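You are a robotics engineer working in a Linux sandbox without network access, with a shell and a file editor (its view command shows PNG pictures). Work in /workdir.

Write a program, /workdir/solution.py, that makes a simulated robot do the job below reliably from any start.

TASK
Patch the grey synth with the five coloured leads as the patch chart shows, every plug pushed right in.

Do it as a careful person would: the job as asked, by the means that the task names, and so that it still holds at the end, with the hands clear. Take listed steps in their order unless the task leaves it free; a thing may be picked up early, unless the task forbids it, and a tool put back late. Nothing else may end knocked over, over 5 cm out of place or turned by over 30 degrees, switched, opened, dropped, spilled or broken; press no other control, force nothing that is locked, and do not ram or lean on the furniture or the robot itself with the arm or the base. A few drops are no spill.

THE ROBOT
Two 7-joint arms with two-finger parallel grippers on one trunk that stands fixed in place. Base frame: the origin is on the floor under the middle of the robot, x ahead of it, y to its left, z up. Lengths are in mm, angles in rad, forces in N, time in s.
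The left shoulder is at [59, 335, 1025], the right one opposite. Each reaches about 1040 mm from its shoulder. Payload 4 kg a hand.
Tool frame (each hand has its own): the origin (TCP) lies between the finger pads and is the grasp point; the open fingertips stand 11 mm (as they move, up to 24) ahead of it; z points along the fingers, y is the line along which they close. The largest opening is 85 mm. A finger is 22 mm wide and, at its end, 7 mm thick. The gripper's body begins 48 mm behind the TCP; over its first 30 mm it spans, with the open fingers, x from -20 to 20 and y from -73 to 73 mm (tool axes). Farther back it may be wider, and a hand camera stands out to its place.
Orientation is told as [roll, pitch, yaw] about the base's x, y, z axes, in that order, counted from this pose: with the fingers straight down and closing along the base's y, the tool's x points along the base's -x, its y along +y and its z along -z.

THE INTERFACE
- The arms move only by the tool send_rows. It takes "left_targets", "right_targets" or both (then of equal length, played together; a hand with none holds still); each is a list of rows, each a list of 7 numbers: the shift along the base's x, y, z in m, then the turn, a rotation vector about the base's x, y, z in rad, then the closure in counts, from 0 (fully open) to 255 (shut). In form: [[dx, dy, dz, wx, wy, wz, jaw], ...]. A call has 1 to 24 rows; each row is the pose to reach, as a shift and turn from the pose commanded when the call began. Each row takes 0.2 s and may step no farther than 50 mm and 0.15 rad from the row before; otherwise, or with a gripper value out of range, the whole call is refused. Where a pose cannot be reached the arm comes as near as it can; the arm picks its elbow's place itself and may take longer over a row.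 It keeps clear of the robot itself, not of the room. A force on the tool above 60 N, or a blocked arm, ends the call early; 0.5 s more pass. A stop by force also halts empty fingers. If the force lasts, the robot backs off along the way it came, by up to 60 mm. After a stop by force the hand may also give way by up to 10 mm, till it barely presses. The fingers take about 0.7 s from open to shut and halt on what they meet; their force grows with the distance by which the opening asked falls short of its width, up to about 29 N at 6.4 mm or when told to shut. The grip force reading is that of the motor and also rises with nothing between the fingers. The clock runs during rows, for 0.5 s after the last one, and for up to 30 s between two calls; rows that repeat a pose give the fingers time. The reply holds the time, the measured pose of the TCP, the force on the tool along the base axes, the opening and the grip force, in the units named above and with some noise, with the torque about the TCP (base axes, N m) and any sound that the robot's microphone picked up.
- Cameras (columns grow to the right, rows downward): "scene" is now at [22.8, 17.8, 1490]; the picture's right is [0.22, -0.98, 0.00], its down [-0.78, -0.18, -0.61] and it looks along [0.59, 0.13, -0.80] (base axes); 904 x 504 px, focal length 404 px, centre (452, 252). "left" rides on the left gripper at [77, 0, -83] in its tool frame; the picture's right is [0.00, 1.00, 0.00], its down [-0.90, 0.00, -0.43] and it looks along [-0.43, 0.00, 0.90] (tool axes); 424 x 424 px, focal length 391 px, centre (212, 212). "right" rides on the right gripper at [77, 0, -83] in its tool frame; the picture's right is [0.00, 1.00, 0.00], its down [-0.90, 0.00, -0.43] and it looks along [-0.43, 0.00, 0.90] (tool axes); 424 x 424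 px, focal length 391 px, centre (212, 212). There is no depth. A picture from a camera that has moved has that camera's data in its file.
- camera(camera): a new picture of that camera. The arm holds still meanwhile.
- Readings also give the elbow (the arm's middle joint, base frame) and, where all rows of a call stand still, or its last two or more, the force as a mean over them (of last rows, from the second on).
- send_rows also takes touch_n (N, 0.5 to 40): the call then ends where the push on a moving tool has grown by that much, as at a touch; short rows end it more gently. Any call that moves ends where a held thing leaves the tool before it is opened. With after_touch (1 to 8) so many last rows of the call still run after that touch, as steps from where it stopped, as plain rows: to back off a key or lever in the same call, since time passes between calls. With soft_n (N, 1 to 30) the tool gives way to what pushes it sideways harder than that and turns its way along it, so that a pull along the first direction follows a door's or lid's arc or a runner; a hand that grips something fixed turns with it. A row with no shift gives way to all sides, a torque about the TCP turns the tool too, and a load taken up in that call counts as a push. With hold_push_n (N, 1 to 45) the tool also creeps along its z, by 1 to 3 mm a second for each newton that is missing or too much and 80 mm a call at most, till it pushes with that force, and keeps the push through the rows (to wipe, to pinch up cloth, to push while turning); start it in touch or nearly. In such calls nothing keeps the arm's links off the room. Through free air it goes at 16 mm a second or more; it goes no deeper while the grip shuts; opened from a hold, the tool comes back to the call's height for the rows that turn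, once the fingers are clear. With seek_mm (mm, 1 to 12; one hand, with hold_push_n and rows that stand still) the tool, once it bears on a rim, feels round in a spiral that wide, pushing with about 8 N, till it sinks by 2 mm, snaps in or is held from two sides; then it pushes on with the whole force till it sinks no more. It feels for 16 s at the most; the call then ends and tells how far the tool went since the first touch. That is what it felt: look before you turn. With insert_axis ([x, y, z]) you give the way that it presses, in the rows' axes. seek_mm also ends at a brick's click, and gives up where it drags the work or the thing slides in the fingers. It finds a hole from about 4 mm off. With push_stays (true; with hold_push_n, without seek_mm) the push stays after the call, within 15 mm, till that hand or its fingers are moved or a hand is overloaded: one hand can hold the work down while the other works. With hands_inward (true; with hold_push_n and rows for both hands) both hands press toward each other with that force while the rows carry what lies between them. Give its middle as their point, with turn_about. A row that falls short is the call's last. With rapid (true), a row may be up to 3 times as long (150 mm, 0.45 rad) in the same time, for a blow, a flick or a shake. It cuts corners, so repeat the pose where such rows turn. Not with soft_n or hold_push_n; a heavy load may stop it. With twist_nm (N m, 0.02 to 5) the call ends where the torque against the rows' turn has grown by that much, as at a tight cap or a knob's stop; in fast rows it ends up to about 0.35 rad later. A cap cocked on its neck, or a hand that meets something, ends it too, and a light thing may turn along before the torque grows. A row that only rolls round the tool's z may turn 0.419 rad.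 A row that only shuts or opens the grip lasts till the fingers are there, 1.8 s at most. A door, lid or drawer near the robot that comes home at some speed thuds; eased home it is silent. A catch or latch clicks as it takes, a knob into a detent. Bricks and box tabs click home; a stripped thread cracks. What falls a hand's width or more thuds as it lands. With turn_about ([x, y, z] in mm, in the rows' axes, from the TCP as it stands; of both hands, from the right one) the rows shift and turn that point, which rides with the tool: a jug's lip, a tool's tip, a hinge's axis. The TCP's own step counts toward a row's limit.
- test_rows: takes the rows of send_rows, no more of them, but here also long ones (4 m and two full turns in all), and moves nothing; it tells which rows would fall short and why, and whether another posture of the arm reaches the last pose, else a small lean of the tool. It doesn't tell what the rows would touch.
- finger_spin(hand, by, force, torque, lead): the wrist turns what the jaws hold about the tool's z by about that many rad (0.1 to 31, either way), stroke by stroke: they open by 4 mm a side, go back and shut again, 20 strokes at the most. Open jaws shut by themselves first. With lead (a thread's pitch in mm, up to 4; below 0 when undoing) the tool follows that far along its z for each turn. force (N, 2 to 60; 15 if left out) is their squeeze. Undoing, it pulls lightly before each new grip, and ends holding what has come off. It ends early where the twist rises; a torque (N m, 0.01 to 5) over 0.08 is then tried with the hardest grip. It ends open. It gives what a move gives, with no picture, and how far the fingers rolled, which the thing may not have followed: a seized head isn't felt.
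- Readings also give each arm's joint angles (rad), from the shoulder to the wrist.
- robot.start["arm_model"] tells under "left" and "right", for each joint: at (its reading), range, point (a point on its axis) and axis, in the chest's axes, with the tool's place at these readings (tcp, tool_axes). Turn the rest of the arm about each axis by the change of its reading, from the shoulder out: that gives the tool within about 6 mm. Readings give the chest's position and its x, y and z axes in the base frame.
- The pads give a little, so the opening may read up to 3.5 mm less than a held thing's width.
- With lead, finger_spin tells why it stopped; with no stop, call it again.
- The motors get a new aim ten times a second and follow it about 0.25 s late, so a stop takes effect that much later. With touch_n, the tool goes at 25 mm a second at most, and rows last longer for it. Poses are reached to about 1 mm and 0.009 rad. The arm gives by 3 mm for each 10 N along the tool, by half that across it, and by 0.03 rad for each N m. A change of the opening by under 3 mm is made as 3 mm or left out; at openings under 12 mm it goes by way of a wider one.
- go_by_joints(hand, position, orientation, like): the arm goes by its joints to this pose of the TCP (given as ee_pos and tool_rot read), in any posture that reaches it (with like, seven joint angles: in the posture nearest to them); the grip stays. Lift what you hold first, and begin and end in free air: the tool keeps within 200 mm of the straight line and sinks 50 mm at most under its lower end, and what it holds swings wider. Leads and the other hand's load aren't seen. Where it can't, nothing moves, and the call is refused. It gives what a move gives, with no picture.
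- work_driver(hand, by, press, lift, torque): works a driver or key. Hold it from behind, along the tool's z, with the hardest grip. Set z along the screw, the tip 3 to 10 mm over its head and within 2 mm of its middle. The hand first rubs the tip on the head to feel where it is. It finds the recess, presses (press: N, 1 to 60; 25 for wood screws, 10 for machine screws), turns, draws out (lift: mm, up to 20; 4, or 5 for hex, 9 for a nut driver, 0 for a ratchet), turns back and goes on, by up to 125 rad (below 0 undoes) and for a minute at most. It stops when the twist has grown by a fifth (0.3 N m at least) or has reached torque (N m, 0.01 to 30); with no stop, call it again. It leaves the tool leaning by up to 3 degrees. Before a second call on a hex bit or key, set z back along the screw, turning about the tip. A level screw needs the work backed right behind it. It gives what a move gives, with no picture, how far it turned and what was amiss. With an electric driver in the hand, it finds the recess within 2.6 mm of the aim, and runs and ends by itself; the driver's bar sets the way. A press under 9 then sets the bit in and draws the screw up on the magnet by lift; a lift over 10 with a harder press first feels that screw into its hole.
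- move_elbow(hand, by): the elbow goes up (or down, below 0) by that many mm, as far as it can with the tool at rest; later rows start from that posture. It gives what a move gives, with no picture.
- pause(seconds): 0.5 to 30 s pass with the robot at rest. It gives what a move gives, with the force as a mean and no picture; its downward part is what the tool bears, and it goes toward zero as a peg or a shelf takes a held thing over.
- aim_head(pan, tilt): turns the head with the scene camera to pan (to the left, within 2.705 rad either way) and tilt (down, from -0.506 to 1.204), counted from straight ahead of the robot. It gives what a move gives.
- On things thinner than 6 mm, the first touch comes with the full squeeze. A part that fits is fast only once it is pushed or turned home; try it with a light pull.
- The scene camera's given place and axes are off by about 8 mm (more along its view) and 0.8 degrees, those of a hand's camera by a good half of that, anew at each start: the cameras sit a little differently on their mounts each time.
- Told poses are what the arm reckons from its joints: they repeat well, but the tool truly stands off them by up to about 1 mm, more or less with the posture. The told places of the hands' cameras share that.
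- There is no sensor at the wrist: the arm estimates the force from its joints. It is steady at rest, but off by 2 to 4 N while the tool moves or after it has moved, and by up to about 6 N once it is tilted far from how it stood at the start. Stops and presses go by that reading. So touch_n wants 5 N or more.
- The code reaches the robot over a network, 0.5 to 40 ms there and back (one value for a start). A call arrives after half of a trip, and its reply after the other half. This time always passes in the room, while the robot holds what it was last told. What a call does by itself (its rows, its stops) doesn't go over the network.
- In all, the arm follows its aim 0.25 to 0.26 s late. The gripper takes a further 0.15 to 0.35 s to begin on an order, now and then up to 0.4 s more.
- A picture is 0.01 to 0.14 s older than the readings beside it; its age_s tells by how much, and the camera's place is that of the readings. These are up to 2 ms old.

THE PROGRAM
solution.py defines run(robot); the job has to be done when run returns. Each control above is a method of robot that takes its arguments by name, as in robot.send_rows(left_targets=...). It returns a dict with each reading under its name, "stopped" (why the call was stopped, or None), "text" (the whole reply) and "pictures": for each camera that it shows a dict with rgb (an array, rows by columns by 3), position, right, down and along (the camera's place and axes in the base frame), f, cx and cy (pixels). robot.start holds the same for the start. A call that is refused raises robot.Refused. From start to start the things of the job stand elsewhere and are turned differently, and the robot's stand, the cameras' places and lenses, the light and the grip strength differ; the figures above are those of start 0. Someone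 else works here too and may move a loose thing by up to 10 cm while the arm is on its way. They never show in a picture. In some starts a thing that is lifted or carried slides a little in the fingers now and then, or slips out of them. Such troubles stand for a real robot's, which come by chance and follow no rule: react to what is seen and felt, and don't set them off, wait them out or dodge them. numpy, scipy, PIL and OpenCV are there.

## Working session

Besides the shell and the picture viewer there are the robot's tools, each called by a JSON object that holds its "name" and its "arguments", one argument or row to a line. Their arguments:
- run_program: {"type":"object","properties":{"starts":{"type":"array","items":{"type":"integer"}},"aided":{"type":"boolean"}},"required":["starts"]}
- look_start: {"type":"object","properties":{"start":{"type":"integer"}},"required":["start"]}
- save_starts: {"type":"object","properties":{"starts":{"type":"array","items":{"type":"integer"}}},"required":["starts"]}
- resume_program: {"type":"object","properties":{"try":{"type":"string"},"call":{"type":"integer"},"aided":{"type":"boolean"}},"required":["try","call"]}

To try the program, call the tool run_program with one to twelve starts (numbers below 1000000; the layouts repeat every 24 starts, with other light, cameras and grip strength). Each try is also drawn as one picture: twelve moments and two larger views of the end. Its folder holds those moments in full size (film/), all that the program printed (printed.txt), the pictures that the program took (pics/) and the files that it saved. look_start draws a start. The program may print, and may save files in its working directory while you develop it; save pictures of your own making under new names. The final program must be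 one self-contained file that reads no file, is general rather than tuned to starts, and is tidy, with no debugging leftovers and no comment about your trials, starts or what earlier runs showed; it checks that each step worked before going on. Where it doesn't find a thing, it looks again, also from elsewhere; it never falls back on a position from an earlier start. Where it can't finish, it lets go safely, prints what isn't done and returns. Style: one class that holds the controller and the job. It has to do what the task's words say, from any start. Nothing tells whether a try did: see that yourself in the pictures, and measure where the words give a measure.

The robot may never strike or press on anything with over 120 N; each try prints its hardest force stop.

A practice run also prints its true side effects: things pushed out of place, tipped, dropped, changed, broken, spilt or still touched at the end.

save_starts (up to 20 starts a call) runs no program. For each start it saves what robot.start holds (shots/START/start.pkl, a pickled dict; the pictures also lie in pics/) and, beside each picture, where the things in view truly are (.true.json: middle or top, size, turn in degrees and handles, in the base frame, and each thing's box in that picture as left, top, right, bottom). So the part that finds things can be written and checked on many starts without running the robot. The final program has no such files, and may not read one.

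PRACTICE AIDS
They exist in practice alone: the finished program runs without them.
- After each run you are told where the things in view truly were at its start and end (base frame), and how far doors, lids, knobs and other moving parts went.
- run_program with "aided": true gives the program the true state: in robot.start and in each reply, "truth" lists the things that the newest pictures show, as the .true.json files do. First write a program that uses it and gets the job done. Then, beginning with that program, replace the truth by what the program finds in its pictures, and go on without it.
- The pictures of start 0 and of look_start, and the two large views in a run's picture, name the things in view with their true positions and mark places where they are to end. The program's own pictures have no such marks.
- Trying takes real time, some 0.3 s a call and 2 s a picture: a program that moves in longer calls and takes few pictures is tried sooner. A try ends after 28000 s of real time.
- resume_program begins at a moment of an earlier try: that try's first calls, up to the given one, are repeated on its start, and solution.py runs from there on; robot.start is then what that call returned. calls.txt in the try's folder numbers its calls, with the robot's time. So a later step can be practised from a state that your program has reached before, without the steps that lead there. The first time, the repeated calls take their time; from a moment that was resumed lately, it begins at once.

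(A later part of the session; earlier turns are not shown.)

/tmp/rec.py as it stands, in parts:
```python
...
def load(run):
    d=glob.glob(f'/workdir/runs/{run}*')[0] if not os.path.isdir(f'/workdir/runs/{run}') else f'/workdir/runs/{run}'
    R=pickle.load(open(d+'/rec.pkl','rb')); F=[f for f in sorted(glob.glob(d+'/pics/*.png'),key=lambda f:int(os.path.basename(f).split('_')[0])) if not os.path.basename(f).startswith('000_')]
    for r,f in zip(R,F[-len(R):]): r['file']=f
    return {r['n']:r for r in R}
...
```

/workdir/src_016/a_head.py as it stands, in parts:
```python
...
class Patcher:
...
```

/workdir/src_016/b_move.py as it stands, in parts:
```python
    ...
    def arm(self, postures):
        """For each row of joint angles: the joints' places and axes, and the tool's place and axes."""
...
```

View /workdir/v/a.png

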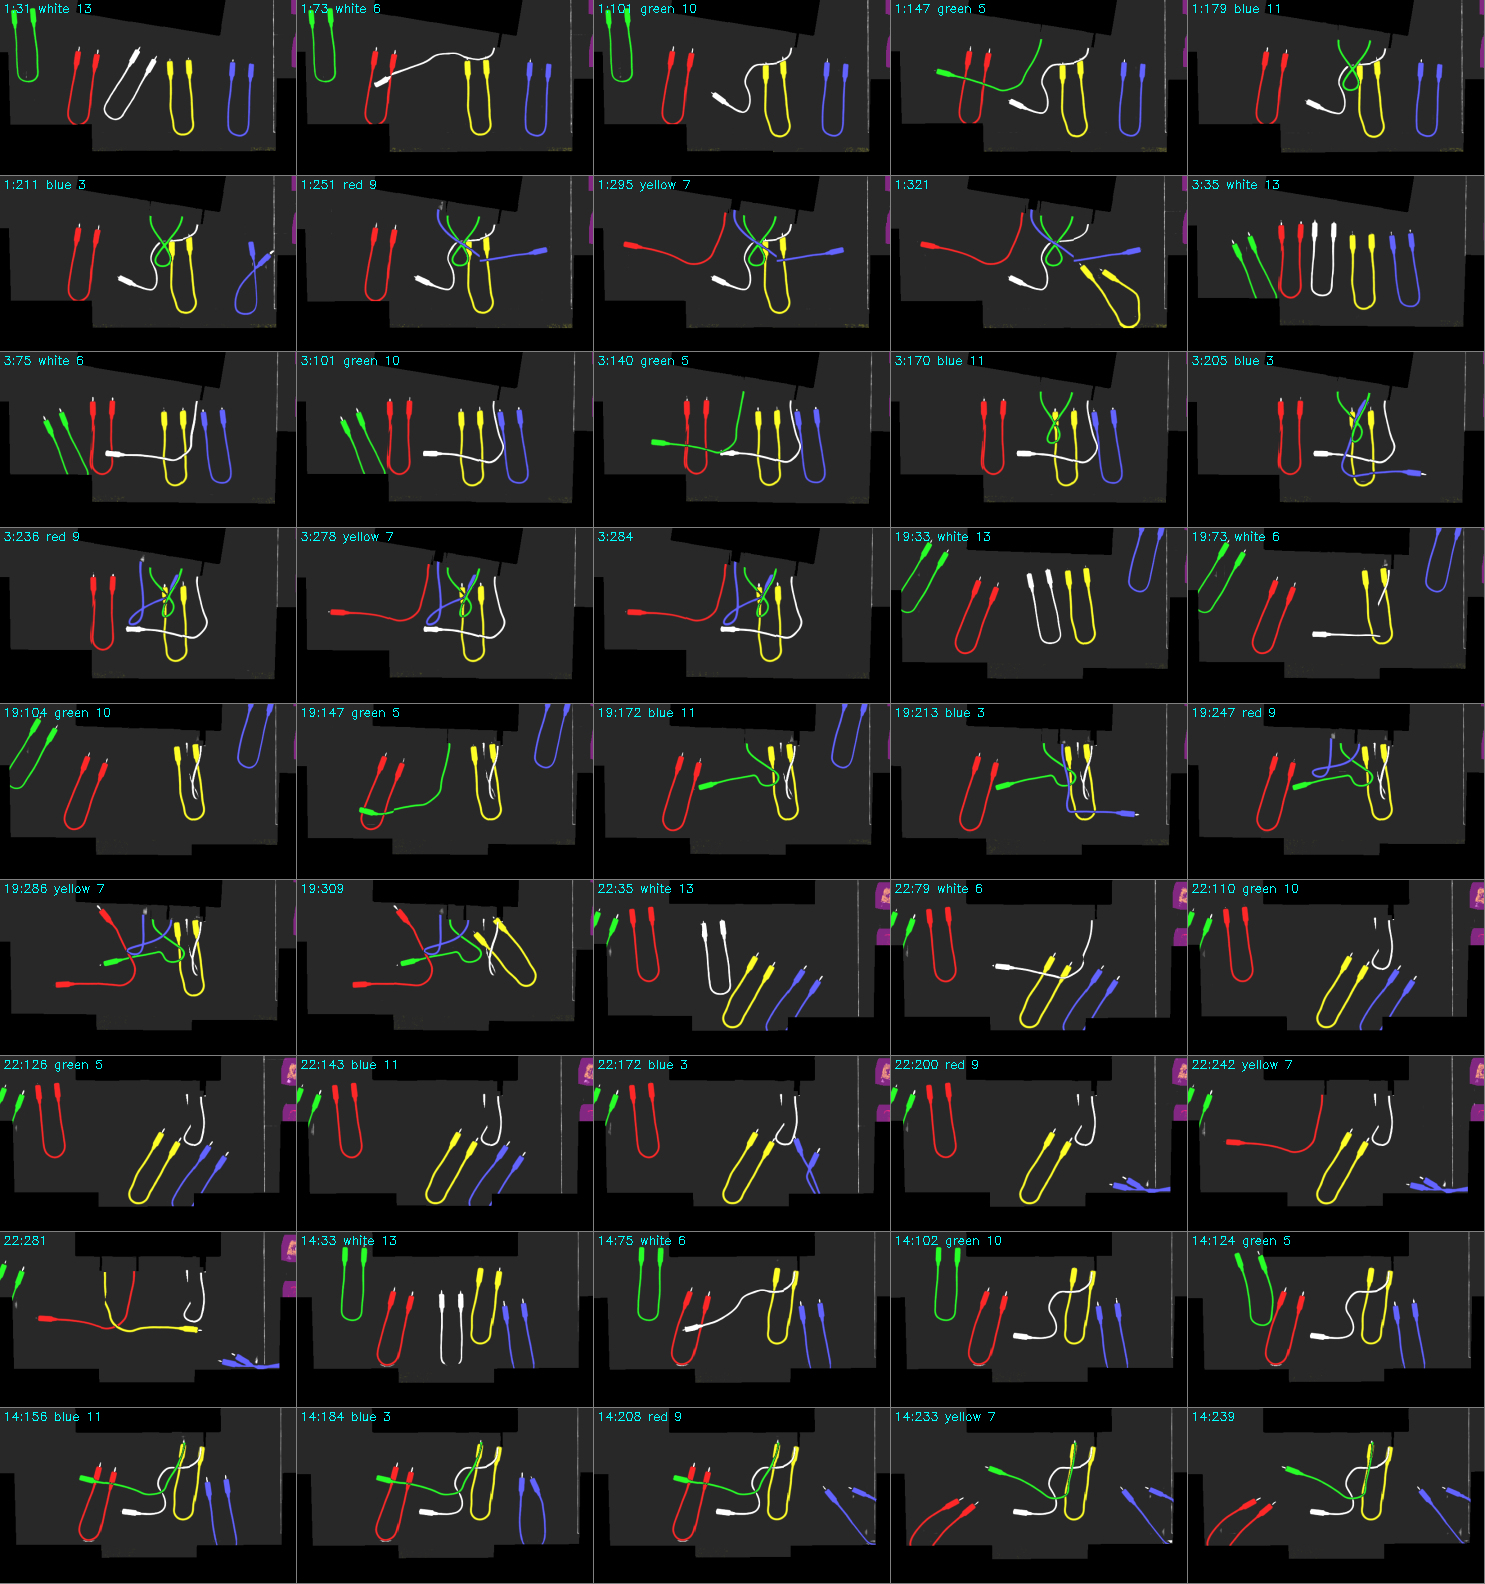

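```bash
cd /workdir && cat > t_touch.py <<'EOF'
import glob,re,pickle,numpy as np,solution
from types import SimpleNamespace
np.set_printoptions(precision=0,suppress=True,linewidth=200)
seen=set()
for f in sorted(glob.glob('runs/*/log.txt')):
    L=open(f).read().split('\n'); s=int(re.findall(r'start(\d+)',f)[0])%24
    w=re.findall(r'wall (\d+)',' '.join(L[:40]))
    if not w:
        try: w=[r['wall'] for r in pickle.load(open(f.replace('log.txt','rec.pkl'),'rb')) if 'wall' in r][-1:]
        except Exception: pass
    if not w: continue
    w=float(w[0])
    for a,b in zip(L,L[1:]):
        m=re.search(r'the left (\w+( arm)?) leant on (\w+)',a)
        if m and 'stopped' in a and 'NOT ARR' in b:
            q=np.array(re.findall(r'\[([^\]]*)\]',b)[3].split(),float)
            key=(s,m[1],tuple((q*4).round()))
            if key in seen: continue
            seen.add(key)
            st=pickle.load(open(f'shots/{s}/start.pkl','rb')); p=solution.Patcher(SimpleNamespace(start=st))
            J,A,tcp,T=(x[0] for x in p.arm(q[None]))
            print(f[5:-8].ljust(12),m[1][:5],'wall',round(w),'elbow',round(w-J[3,1]),'ax4y %.2f'%A[3,1],'J3',round(w-J[2,1]),'wrist',round(w-J[5,1]),'ax6y %.2f'%A[5,1],'ax5y %.2f'%A[4,1],'J7',round(w-J[6,1]),'z',J[[3,5],2],'x',J[[3,5],0])
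print(J,A.round(2)*100,tcp)
print(st['arm_model']['left']['range'])
EOF
python3 t_touch.py; python3 - <<'EOF'
import glob,re,pickle
W={}
for f in sorted(glob.glob('/workdir/runs/*/rec.pkl')):
    s=int(re.findall(r'start(\d+)',f)[0])%24
    w=[(round(r['wall']),round(r['edge'] or 0),round(r['panel'][1])) for r in pickle.load(open(f,'rb')) if r.get('wall') and r.get('edge')][-1:]
    if w: W.setdefault(s,set()).add(w[0])
for s in sorted(W): print(s,W[s])
EOF
```

```text
010_start0   upper wall 479 elbow 52 ax4y 0.94 J3 92 wrist 150 ax6y 0.86 ax5y -0.29 J7 158 z [1351. 1151.] x [307. 528.]
010_start0   upper wall 479 elbow 52 ax4y 0.94 J3 92 wrist 143 ax6y 0.92 ax5y -0.27 J7 150 z [1346. 1170.] x [314. 558.]
010_start0   upper wall 479 elbow 51 ax4y 0.94 J3 91 wrist 146 ax6y 0.90 ax5y -0.28 J7 153 z [1349. 1172.] x [310. 552.]
010_start0   upper wall 479 elbow 51 ax4y 0.93 J3 91 wrist 153 ax6y 0.87 ax5y -0.31 J7 159 z [1349. 1170.] x [310. 547.]
010_start0   upper wall 479 elbow 51 ax4y 0.94 J3 92 wrist 153 ax6y 0.80 ax5y -0.31 J7 158 z [1369. 1159.] x [281. 491.]
010_start0   upper wall 479 elbow 52 ax4y 0.91 J3 92 wrist 179 ax6y 0.75 ax5y -0.39 J7 187 z [1352. 1161.] x [306. 521.]
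010_start0   upper wall 479 elbow 51 ax4y 0.91 J3 91 wrist 171 ax6y 0.83 ax5y -0.36 J7 177 z [1349. 1175.] x [310. 542.]
010_start0   upper wall 479 elbow 52 ax4y 0.95 J3 92 wrist 139 ax6y 0.90 ax5y -0.26 J7 143 z [1379. 1207.] x [266. 515.]
010_start0   upper wall 479 elbow 52 ax4y 0.96 J3 92 wrist 114 ax6y 0.97 ax5y -0.18 J7 119 z [1351. 1190.] x [307. 570.]
010_start0   upper wall 479 elbow 56 ax4y 0.97 J3 94 wrist 105 ax6y 0.98 ax5y -0.14 J7 113 z [1354. 1151.] x [306. 541.]
010_start13  upper wall 476 elbow 46 ax4y 0.87 J3 88 wrist 193 ax6y 0.86 ax5y -0.45 J7 232 z [1333. 1150.] x [329. 539.]
013_start4   upper wall 477 elbow 49 ax4y 0.91 J3 90 wrist 188 ax6y 0.61 ax5y -0.42 J7 186 z [1344. 1083.] x [317. 425.]
013_start4   upper wall 477 elbow 42 ax4y 0.88 J3 86 wrist 194 ax6y 0.72 ax5y -0.47 J7 191 z [1379. 1155.] x [261. 420.]
016_start10  upper wall 597 elbow 74 ax4y 0.86 J3 163 wrist 209 ax6y 0.76 ax5y -0.41 J7 203 z [1318. 1090.] x [292. 461.]
016_start2   upper wall 490 elbow 59 ax4y 0.74 J3 102 wrist 276 ax6y 0.32 ax5y -0.68 J7 273 z [1410. 1263.] x [197. 371.]
016_start2   upper wall 490 elbow 48 ax4y 0.59 J3 97 wrist 293 ax6y 0.61 ax5y -0.77 J7 292 z [1366. 1317.] x [280. 471.]
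016_start8   forea wall 542 elbow 106 ax4y 0.88 J3 151 wrist 37 ax6y 0.55 ax5y 0.24 J7 81 z [1404. 1148.] x [209. 377.]
016_start8   forea wall 542 elbow 97 ax4y 0.93 J3 146 wrist 43 ax6y 0.78 ax5y 0.19 J7 98 z [1382. 1160.] x [250. 467.]
016_start8   forea wall 542 elbow 108 ax4y 0.92 J3 152 wrist 42 ax6y 0.77 ax5y 0.23 J7 90 z [1400. 1189.] x [219. 442.]
016_start8   forea wall 542 elbow 136 ax4y 0.90 J3 165 wrist 40 ax6y 0.64 ax5y 0.32 J7 95 z [1394. 1160.] x [247. 435.]
016_start8   forea wall 542 elbow 119 ax4y 0.91 J3 158 wrist 41 ax6y 0.76 ax5y 0.27 J7 84 z [1407. 1192.] x [208. 424.]
016_start8   forea wall 542 elbow 142 ax4y 0.92 J3 168 wrist 46 ax6y 0.77 ax5y 0.33 J7 92 z [1387. 1195.] x [261. 491.]
016_start8   forea wall 542 elbow 108 ax4y 0.91 J3 152 wrist 42 ax6y 0.76 ax5y 0.23 J7 89 z [1406. 1188.] x [205. 422.]
016_start8   forea wall 542 elbow 101 ax4y 0.91 J3 149 wrist 41 ax6y 0.78 ax5y 0.21 J7 88 z [1404. 1184.] x [204. 420.]
016_start8   forea wall 542 elbow 79 ax4y 0.90 J3 139 wrist 45 ax6y 0.80 ax5y 0.13 J7 83 z [1408. 1172.] x [171. 375.]
017_start19  upper wall 492 elbow 63 ax4y 0.91 J3 104 wrist 199 ax6y 0.90 ax5y -0.41 J7 272 z [1341. 1095.] x [320. 461.]
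017_start19  upper wall 492 elbow 55 ax4y 0.91 J3 100 wrist 186 ax6y 0.90 ax5y -0.40 J7 257 z [1346. 1102.] x [310. 457.]
017_start22  forea wall 495 elbow 154 ax4y 0.92 J3 151 wrist 42 ax6y 0.61 ax5y 0.38 J7 63 z [1371. 1154.] x [299. 498.]
017_start3   upper wall 486 elbow 55 ax4y 0.83 J3 97 wrist 232 ax6y 0.84 ax5y -0.55 J7 316 z [1299. 1089.] x [362. 514.]
017_start3   upper wall 486 elbow 164 ax4y 0.88 J3 151 wrist 309 ax6y 0.85 ax5y -0.44 J7 370 z [1332. 1088.] x [348. 484.]
[[  60.  330.  896.]
 [  60.  335. 1025.]
 [ 205.  335. 1177.]
 [ 348.  322. 1332.]
 [ 437.  224. 1171.]
 [ 484.  177. 1088.]
 [ 524.  116.  937.]] [[   0.    0. -100.]
 [   5.  100.    0.]
 [  69.   -3.   72.]
 [  36.   88.  -30.]
 [  44.  -44.  -78.]
 [  49.   85.  -21.]
 [  24.  -36.  -90.]] [558.  65. 809.]
[[-3.05433, 3.05433], [-2.19911, 2.19911], [-3.05433, 3.05433], [0.03491, 2.53073], [-3.05433, 3.05433], [-2.04204, 2.04204], [-3.05433, 3.05433]]
0 {(486, 389, 72), (484, 389, 72), (484, 389, 73), (479, 389, 72)}
1 {(486, 391, 101), (491, 390, 101), (491, 390, 102)}
2 {(490, 392, 60), (488, 394, 60)}
3 {(486, 338, 103), (486, 338, 104), (486, 338, 105)}
4 {(477, 340, 129), (477, 341, 129)}
5 {(497, 380, 145), (495, 382, 145)}
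6 {(542, 345, 128)}
7 {(477, 391, 131)}
8 {(542, 390, 154), (402, 388, 153)}
9 {(485, 392, 91)}
10 {(597, 351, 179)}
11 {(583, 350, 185)}
12 {(587, 350, 245)}
13 {(482, 400, 129), (477, 398, 130), (479, 394, 117)}
14 {(482, 398, 115)}
19 {(492, 341, 104)}
22 {(495, 388, 79)}
```

```bash
cd /workdir && awk '/^\[170\]/,/^\[204\]/' runs/017_start3/log.txt | grep -v -E "stop[0-9]|plan cost|loose" | cut -c1-260; grep -n -B3 -A3 "upper arm on" runs/016_start10/log.txt | cut -c1-260; grep -B4 -A1 "upper arm on" runs/016_start2/log.txt | cut -c1-260 | head -12; grep -l move_elbow *.py src_016/*
```

```text
[170] == blue 11 (178, 63, 16) room 36
[171] posture [-60. -55. -55. -56.  -8. -51. -47. -34. -19.  -3.  12.  -2. -23. -41. -54. -59. -53.] 20
[172]    took [ 0.57  0.34  0.37  1.59 -0.1   1.09 -0.19] [ 0.56  0.34  0.35  1.59 -0.09  1.09 -0.2 ] [ 0.1 -0.4 -0.2  0.   0.  -0. ]
[174] close (179, 64, 16) 0.99 room 37
[177] down [ 0.37 -0.29  0.96 -0.    0.   -0.  ] [0.3 0.8 3.4]
[179] shut 12.1
[181]    true in hand [ 1.92 -2.31 22.45] -83.0 90
[183]    true in hand [ 2.46 -1.54 22.8 ] -83.0 90
[185]    true in hand [ 2.25 -0.95 22.66] -99.0 90
[187]    true in hand [ 1.4  -1.09 22.64] -99.0 90
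[189]    true in hand [ 1.43 -1.61 22.38] -99.0 90
[191]    true in hand [ 0.36 -1.83 21.97] -98.0 110
[192]    true in hand [ 0.36 -1.83 21.97] -98.0 110
[192] front True tilt 0.26 width 12.1
   [193] stopped in row 7 (left hand): the arm was blocked (upper arm on something outside); the commanded pose is now  ['the left upper arm leant on something, up to 53 N', 'stopped in row 7 (left hand): the arm was blocked (upper arm on something outside); t
[193]    NOT ARRIVED [601.25  85.66 809.45  -0.17  -0.52   0.26] [599.9   83.35 810.21  -0.17  -0.5    0.26] [-0.3   0.87 -0.75  1.78  0.18  0.36 -0.21] [361.0, 432.1, 1301.1]
[193]    stalled [-1.2  3.4 -3.3] 12.1
   [194] stopped in row 1 (left hand): the arm was blocked (upper arm on something outside); the commanded pose is now  ['the left upper arm leant on something, up to 42 N', 'stopped in row 1 (left hand): the arm was blocked (upper arm on something outside); t
[194]    NOT ARRIVED [601.25  85.66 809.45  -0.17  -0.52   0.26] [601.24  82.   812.17  -0.18  -0.51   0.28] [-0.31  0.87 -0.76  1.78  0.18  0.35 -0.2 ] [360.9, 434.9, 1300.0]
   [195] stopped in row 1 (left hand): the arm was blocked (upper arm on something outside); the commanded pose is now  ['the left upper arm leant on something, up to 38 N', 'stopped in row 1 (left hand): the arm was blocked (upper arm on something outside); t
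[195]    NOT ARRIVED [557.08 -59.5  756.     0.12  -0.     0.26] [601.78  87.18 808.61  -0.18  -0.5    0.27] [-0.32  0.87 -0.76  1.78  0.18  0.36 -0.2 ] [361.1, 436.0, 1298.8]
   [196] stopped in row 5 (left hand): the force on the tool changed by as much as was asked; the commanded pose now li ['the left upper arm leant on something, up to 18 N']
[196]    NOT ARRIVED [557.08 -59.5  740.     0.12  -0.     0.26] [592.24  54.84 789.9   -0.08  -0.36   0.27] [ 0.05  0.76 -0.45  1.82  0.16  0.25 -0.44] [348.0, 322.1, 1332.0]
[196]    stalled [-0.5  3.7  1.5] 12.1
[205] == blue 3 (209, 187, -86) room 58
[207] close (210, 190, -86) 0.99 room 57
[210] down [-0.03 -0.19  0.66  0.    0.   -0.  ] [1.2 0.4 3. ]
[212] shut 12.1
[216]    true in hand [-0.2  -0.89 21.9 ] 91.0 109
[216] front True tilt 0.26 width 12.1
[222]  probe 0.0 0.0 0 [ 4.29 -2.4  -0.07] [-4.   0.8 -0.3] roll 0.0
[223]  push 12 [ 8.63 -2.57 -0.42] [-5.6  2.9  0.9]
[224]  push 19 [13.99 -2.57 -0.63] [-8.7  2.9  1.2]
[229] posture [  49.   35.   33.   44.   58.   72.   83.   91.   69.   47.   22.   -6.  -37.  -67.  -92. -102.  -91.] 13
[230]    took [ 0.12  0.35 -0.25  1.57  0.15  1.09 -0.41] [ 0.12  0.35 -0.25  1.58  0.15  1.09 -0.41] [-0.2  0.6  0.   0.  -0.   0. ]
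[236] == red 9 (-66, 83, 7) room 39
[237] posture [  -4. -114.  -22.   -9.   -8. -116.  -96.  -75.  -56.  -36.  -16.    5.   30.   58.   73.   67.   73.] 32
[238]    took [ 0.96  0.44  0.97  1.61 -0.38  1.15  0.07] [ 0.93  0.42  0.92  1.61 -0.35  1.14  0.04] [ 0.  -0.6 -0.1  0.  -0.   0. ]
[240] close (-66, 85, 6) 0.99 room 36
[245] down [-0.24 -0.36  0.76 -0.    0.    0.  ] [ 0.1 -0.2  3.7]
[247] shut 12.1
[249]    true in hand [ 0.68 -1.39 22.03] -93.0 90
[251]    true in hand [ 0.98 -0.6  22.52] -94.0 90
[253]    true in hand [ 1.1  -0.44 21.42] -99.0 90
[255]    true in hand [ 0.68 -0.31 21.42] -100.0 90
[257]    true in hand [ 0.59 -1.48 22.31] -100.0 90
[259]    true in hand [ 0.21 -0.87 21.9 ] -99.0 110
[260]    true in hand [ 0.21 -0.87 21.9 ] -99.0 110
[260] front True tilt 0.26 width 12.1
[266]  probe 0.0 0.0 0 [ 4.51 -1.98  0.44] [-4.8  1.8 -0.1] roll -0.52
[267]  push 12 [ 8.17 -1.82  0.96] [-5.4  0.7 -1.3]
[268]  push 19 [14.14 -1.7   0.93] [-7.6  1.7 -1.5]
[278] == yellow 7 (97, 100, -165) room 17
[286] end 535.9 real 477 elbow -50 5
56-[137] drag plan 0.43 pinch (-246, 185, -62) 0.0 to (-298, 77, -143) plug to (-273, 111, -145)
57-[142] down [-0.5   0.37  0.2  -0.   -0.    0.  ] [ 1.2 -1.5  1.8]
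58-[144] pinch 2.8
59:   [147] stopped in row 2 (left hand): the arm was blocked (upper arm on something outside); the commanded pose is now  ['the left upper arm leant on something, up to 89 N', 'stopped in row 2 (left hand): the arm was blocked (upper arm on something outside)
60-[147]    NOT ARRIVED [490.75 433.88 768.3   -2.15   0.     0.  ] [470.2  397.9  780.5   -1.94   0.01  -0.04] [-0.67  0.81 -0.79  1.97  0.93  0.74  1.25] [292.0, 525.0, 1316.9]
61-[147]    stalled [ 1.4  0.5 -0.5] 2.8
62-[157] loose R(-247, 148, -140) R(-223, 137, -147) Y(23, 160, -10) Y(-18, 153, -10) B(178, 75, -38) B(211, 101, -38) W(-83, 98, -42) W(-66, 108, -29)
[488] loose R(-152, 110, -25) R(-172, 95, -28) Y(-47, 38, 0) W(89, 144, 67)
[488] plan cost 1.16
[488] plan cost time 0.1
[488] == white 6 (89, 144, 67) room 20
   [489] stopped in row 1 (left hand): the arm was blocked (upper arm on something outside); the commanded pose is now  ['the left upper arm leant on something, up to 72 N', 'stopped in row 1 (left hand): the arm was blocked (upper arm on something outside); t
[489]    NOT ARRIVED [ 568.74 -105.35  855.63    1.42    0.      0.35] [ 533.    216.4  1001.9    -0.02    0.02    0.56] [-0.58  0.43 -1.25  1.97  1.07  0.81 -1.22] [195.9, 429.9, 1410.2]
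[490] close (89, 144, 67) 0.99 room 20
   [492]  ['left hand out of reach, approached as far as the arm can: row 15 (row 15: joint 4, 6 at its end (1 is at the shoulder); short by 1']
[492]    NOT ARRIVED [574.32 -69.58 776.34   1.42   0.     0.26] [ 573.4   -59.9  1000.1     1.37   -0.      0.27] [ 0.76  1.19 -0.63  0.02  0.88  2.06 -2.02] [348.0, 68.2, 1183.8]
[492] shut None
   [494] stopped in row 12 (left hand): the arm was blocked (upper arm on something outside); the commanded pose is now ['the left upper arm leant on something, up to 32 N', 'stopped in row 12 (left hand): the arm was blocked (upper arm on something outside); 
[494]    NOT ARRIVED [ 520.    200.   1010.      0.      0.      0.15] [ 519.9   196.1  1011.7     0.      0.      0.16] [-0.43  0.64 -1.27  1.56  0.75  1.31 -0.93] [280.0, 441.1, 1366.0]
```

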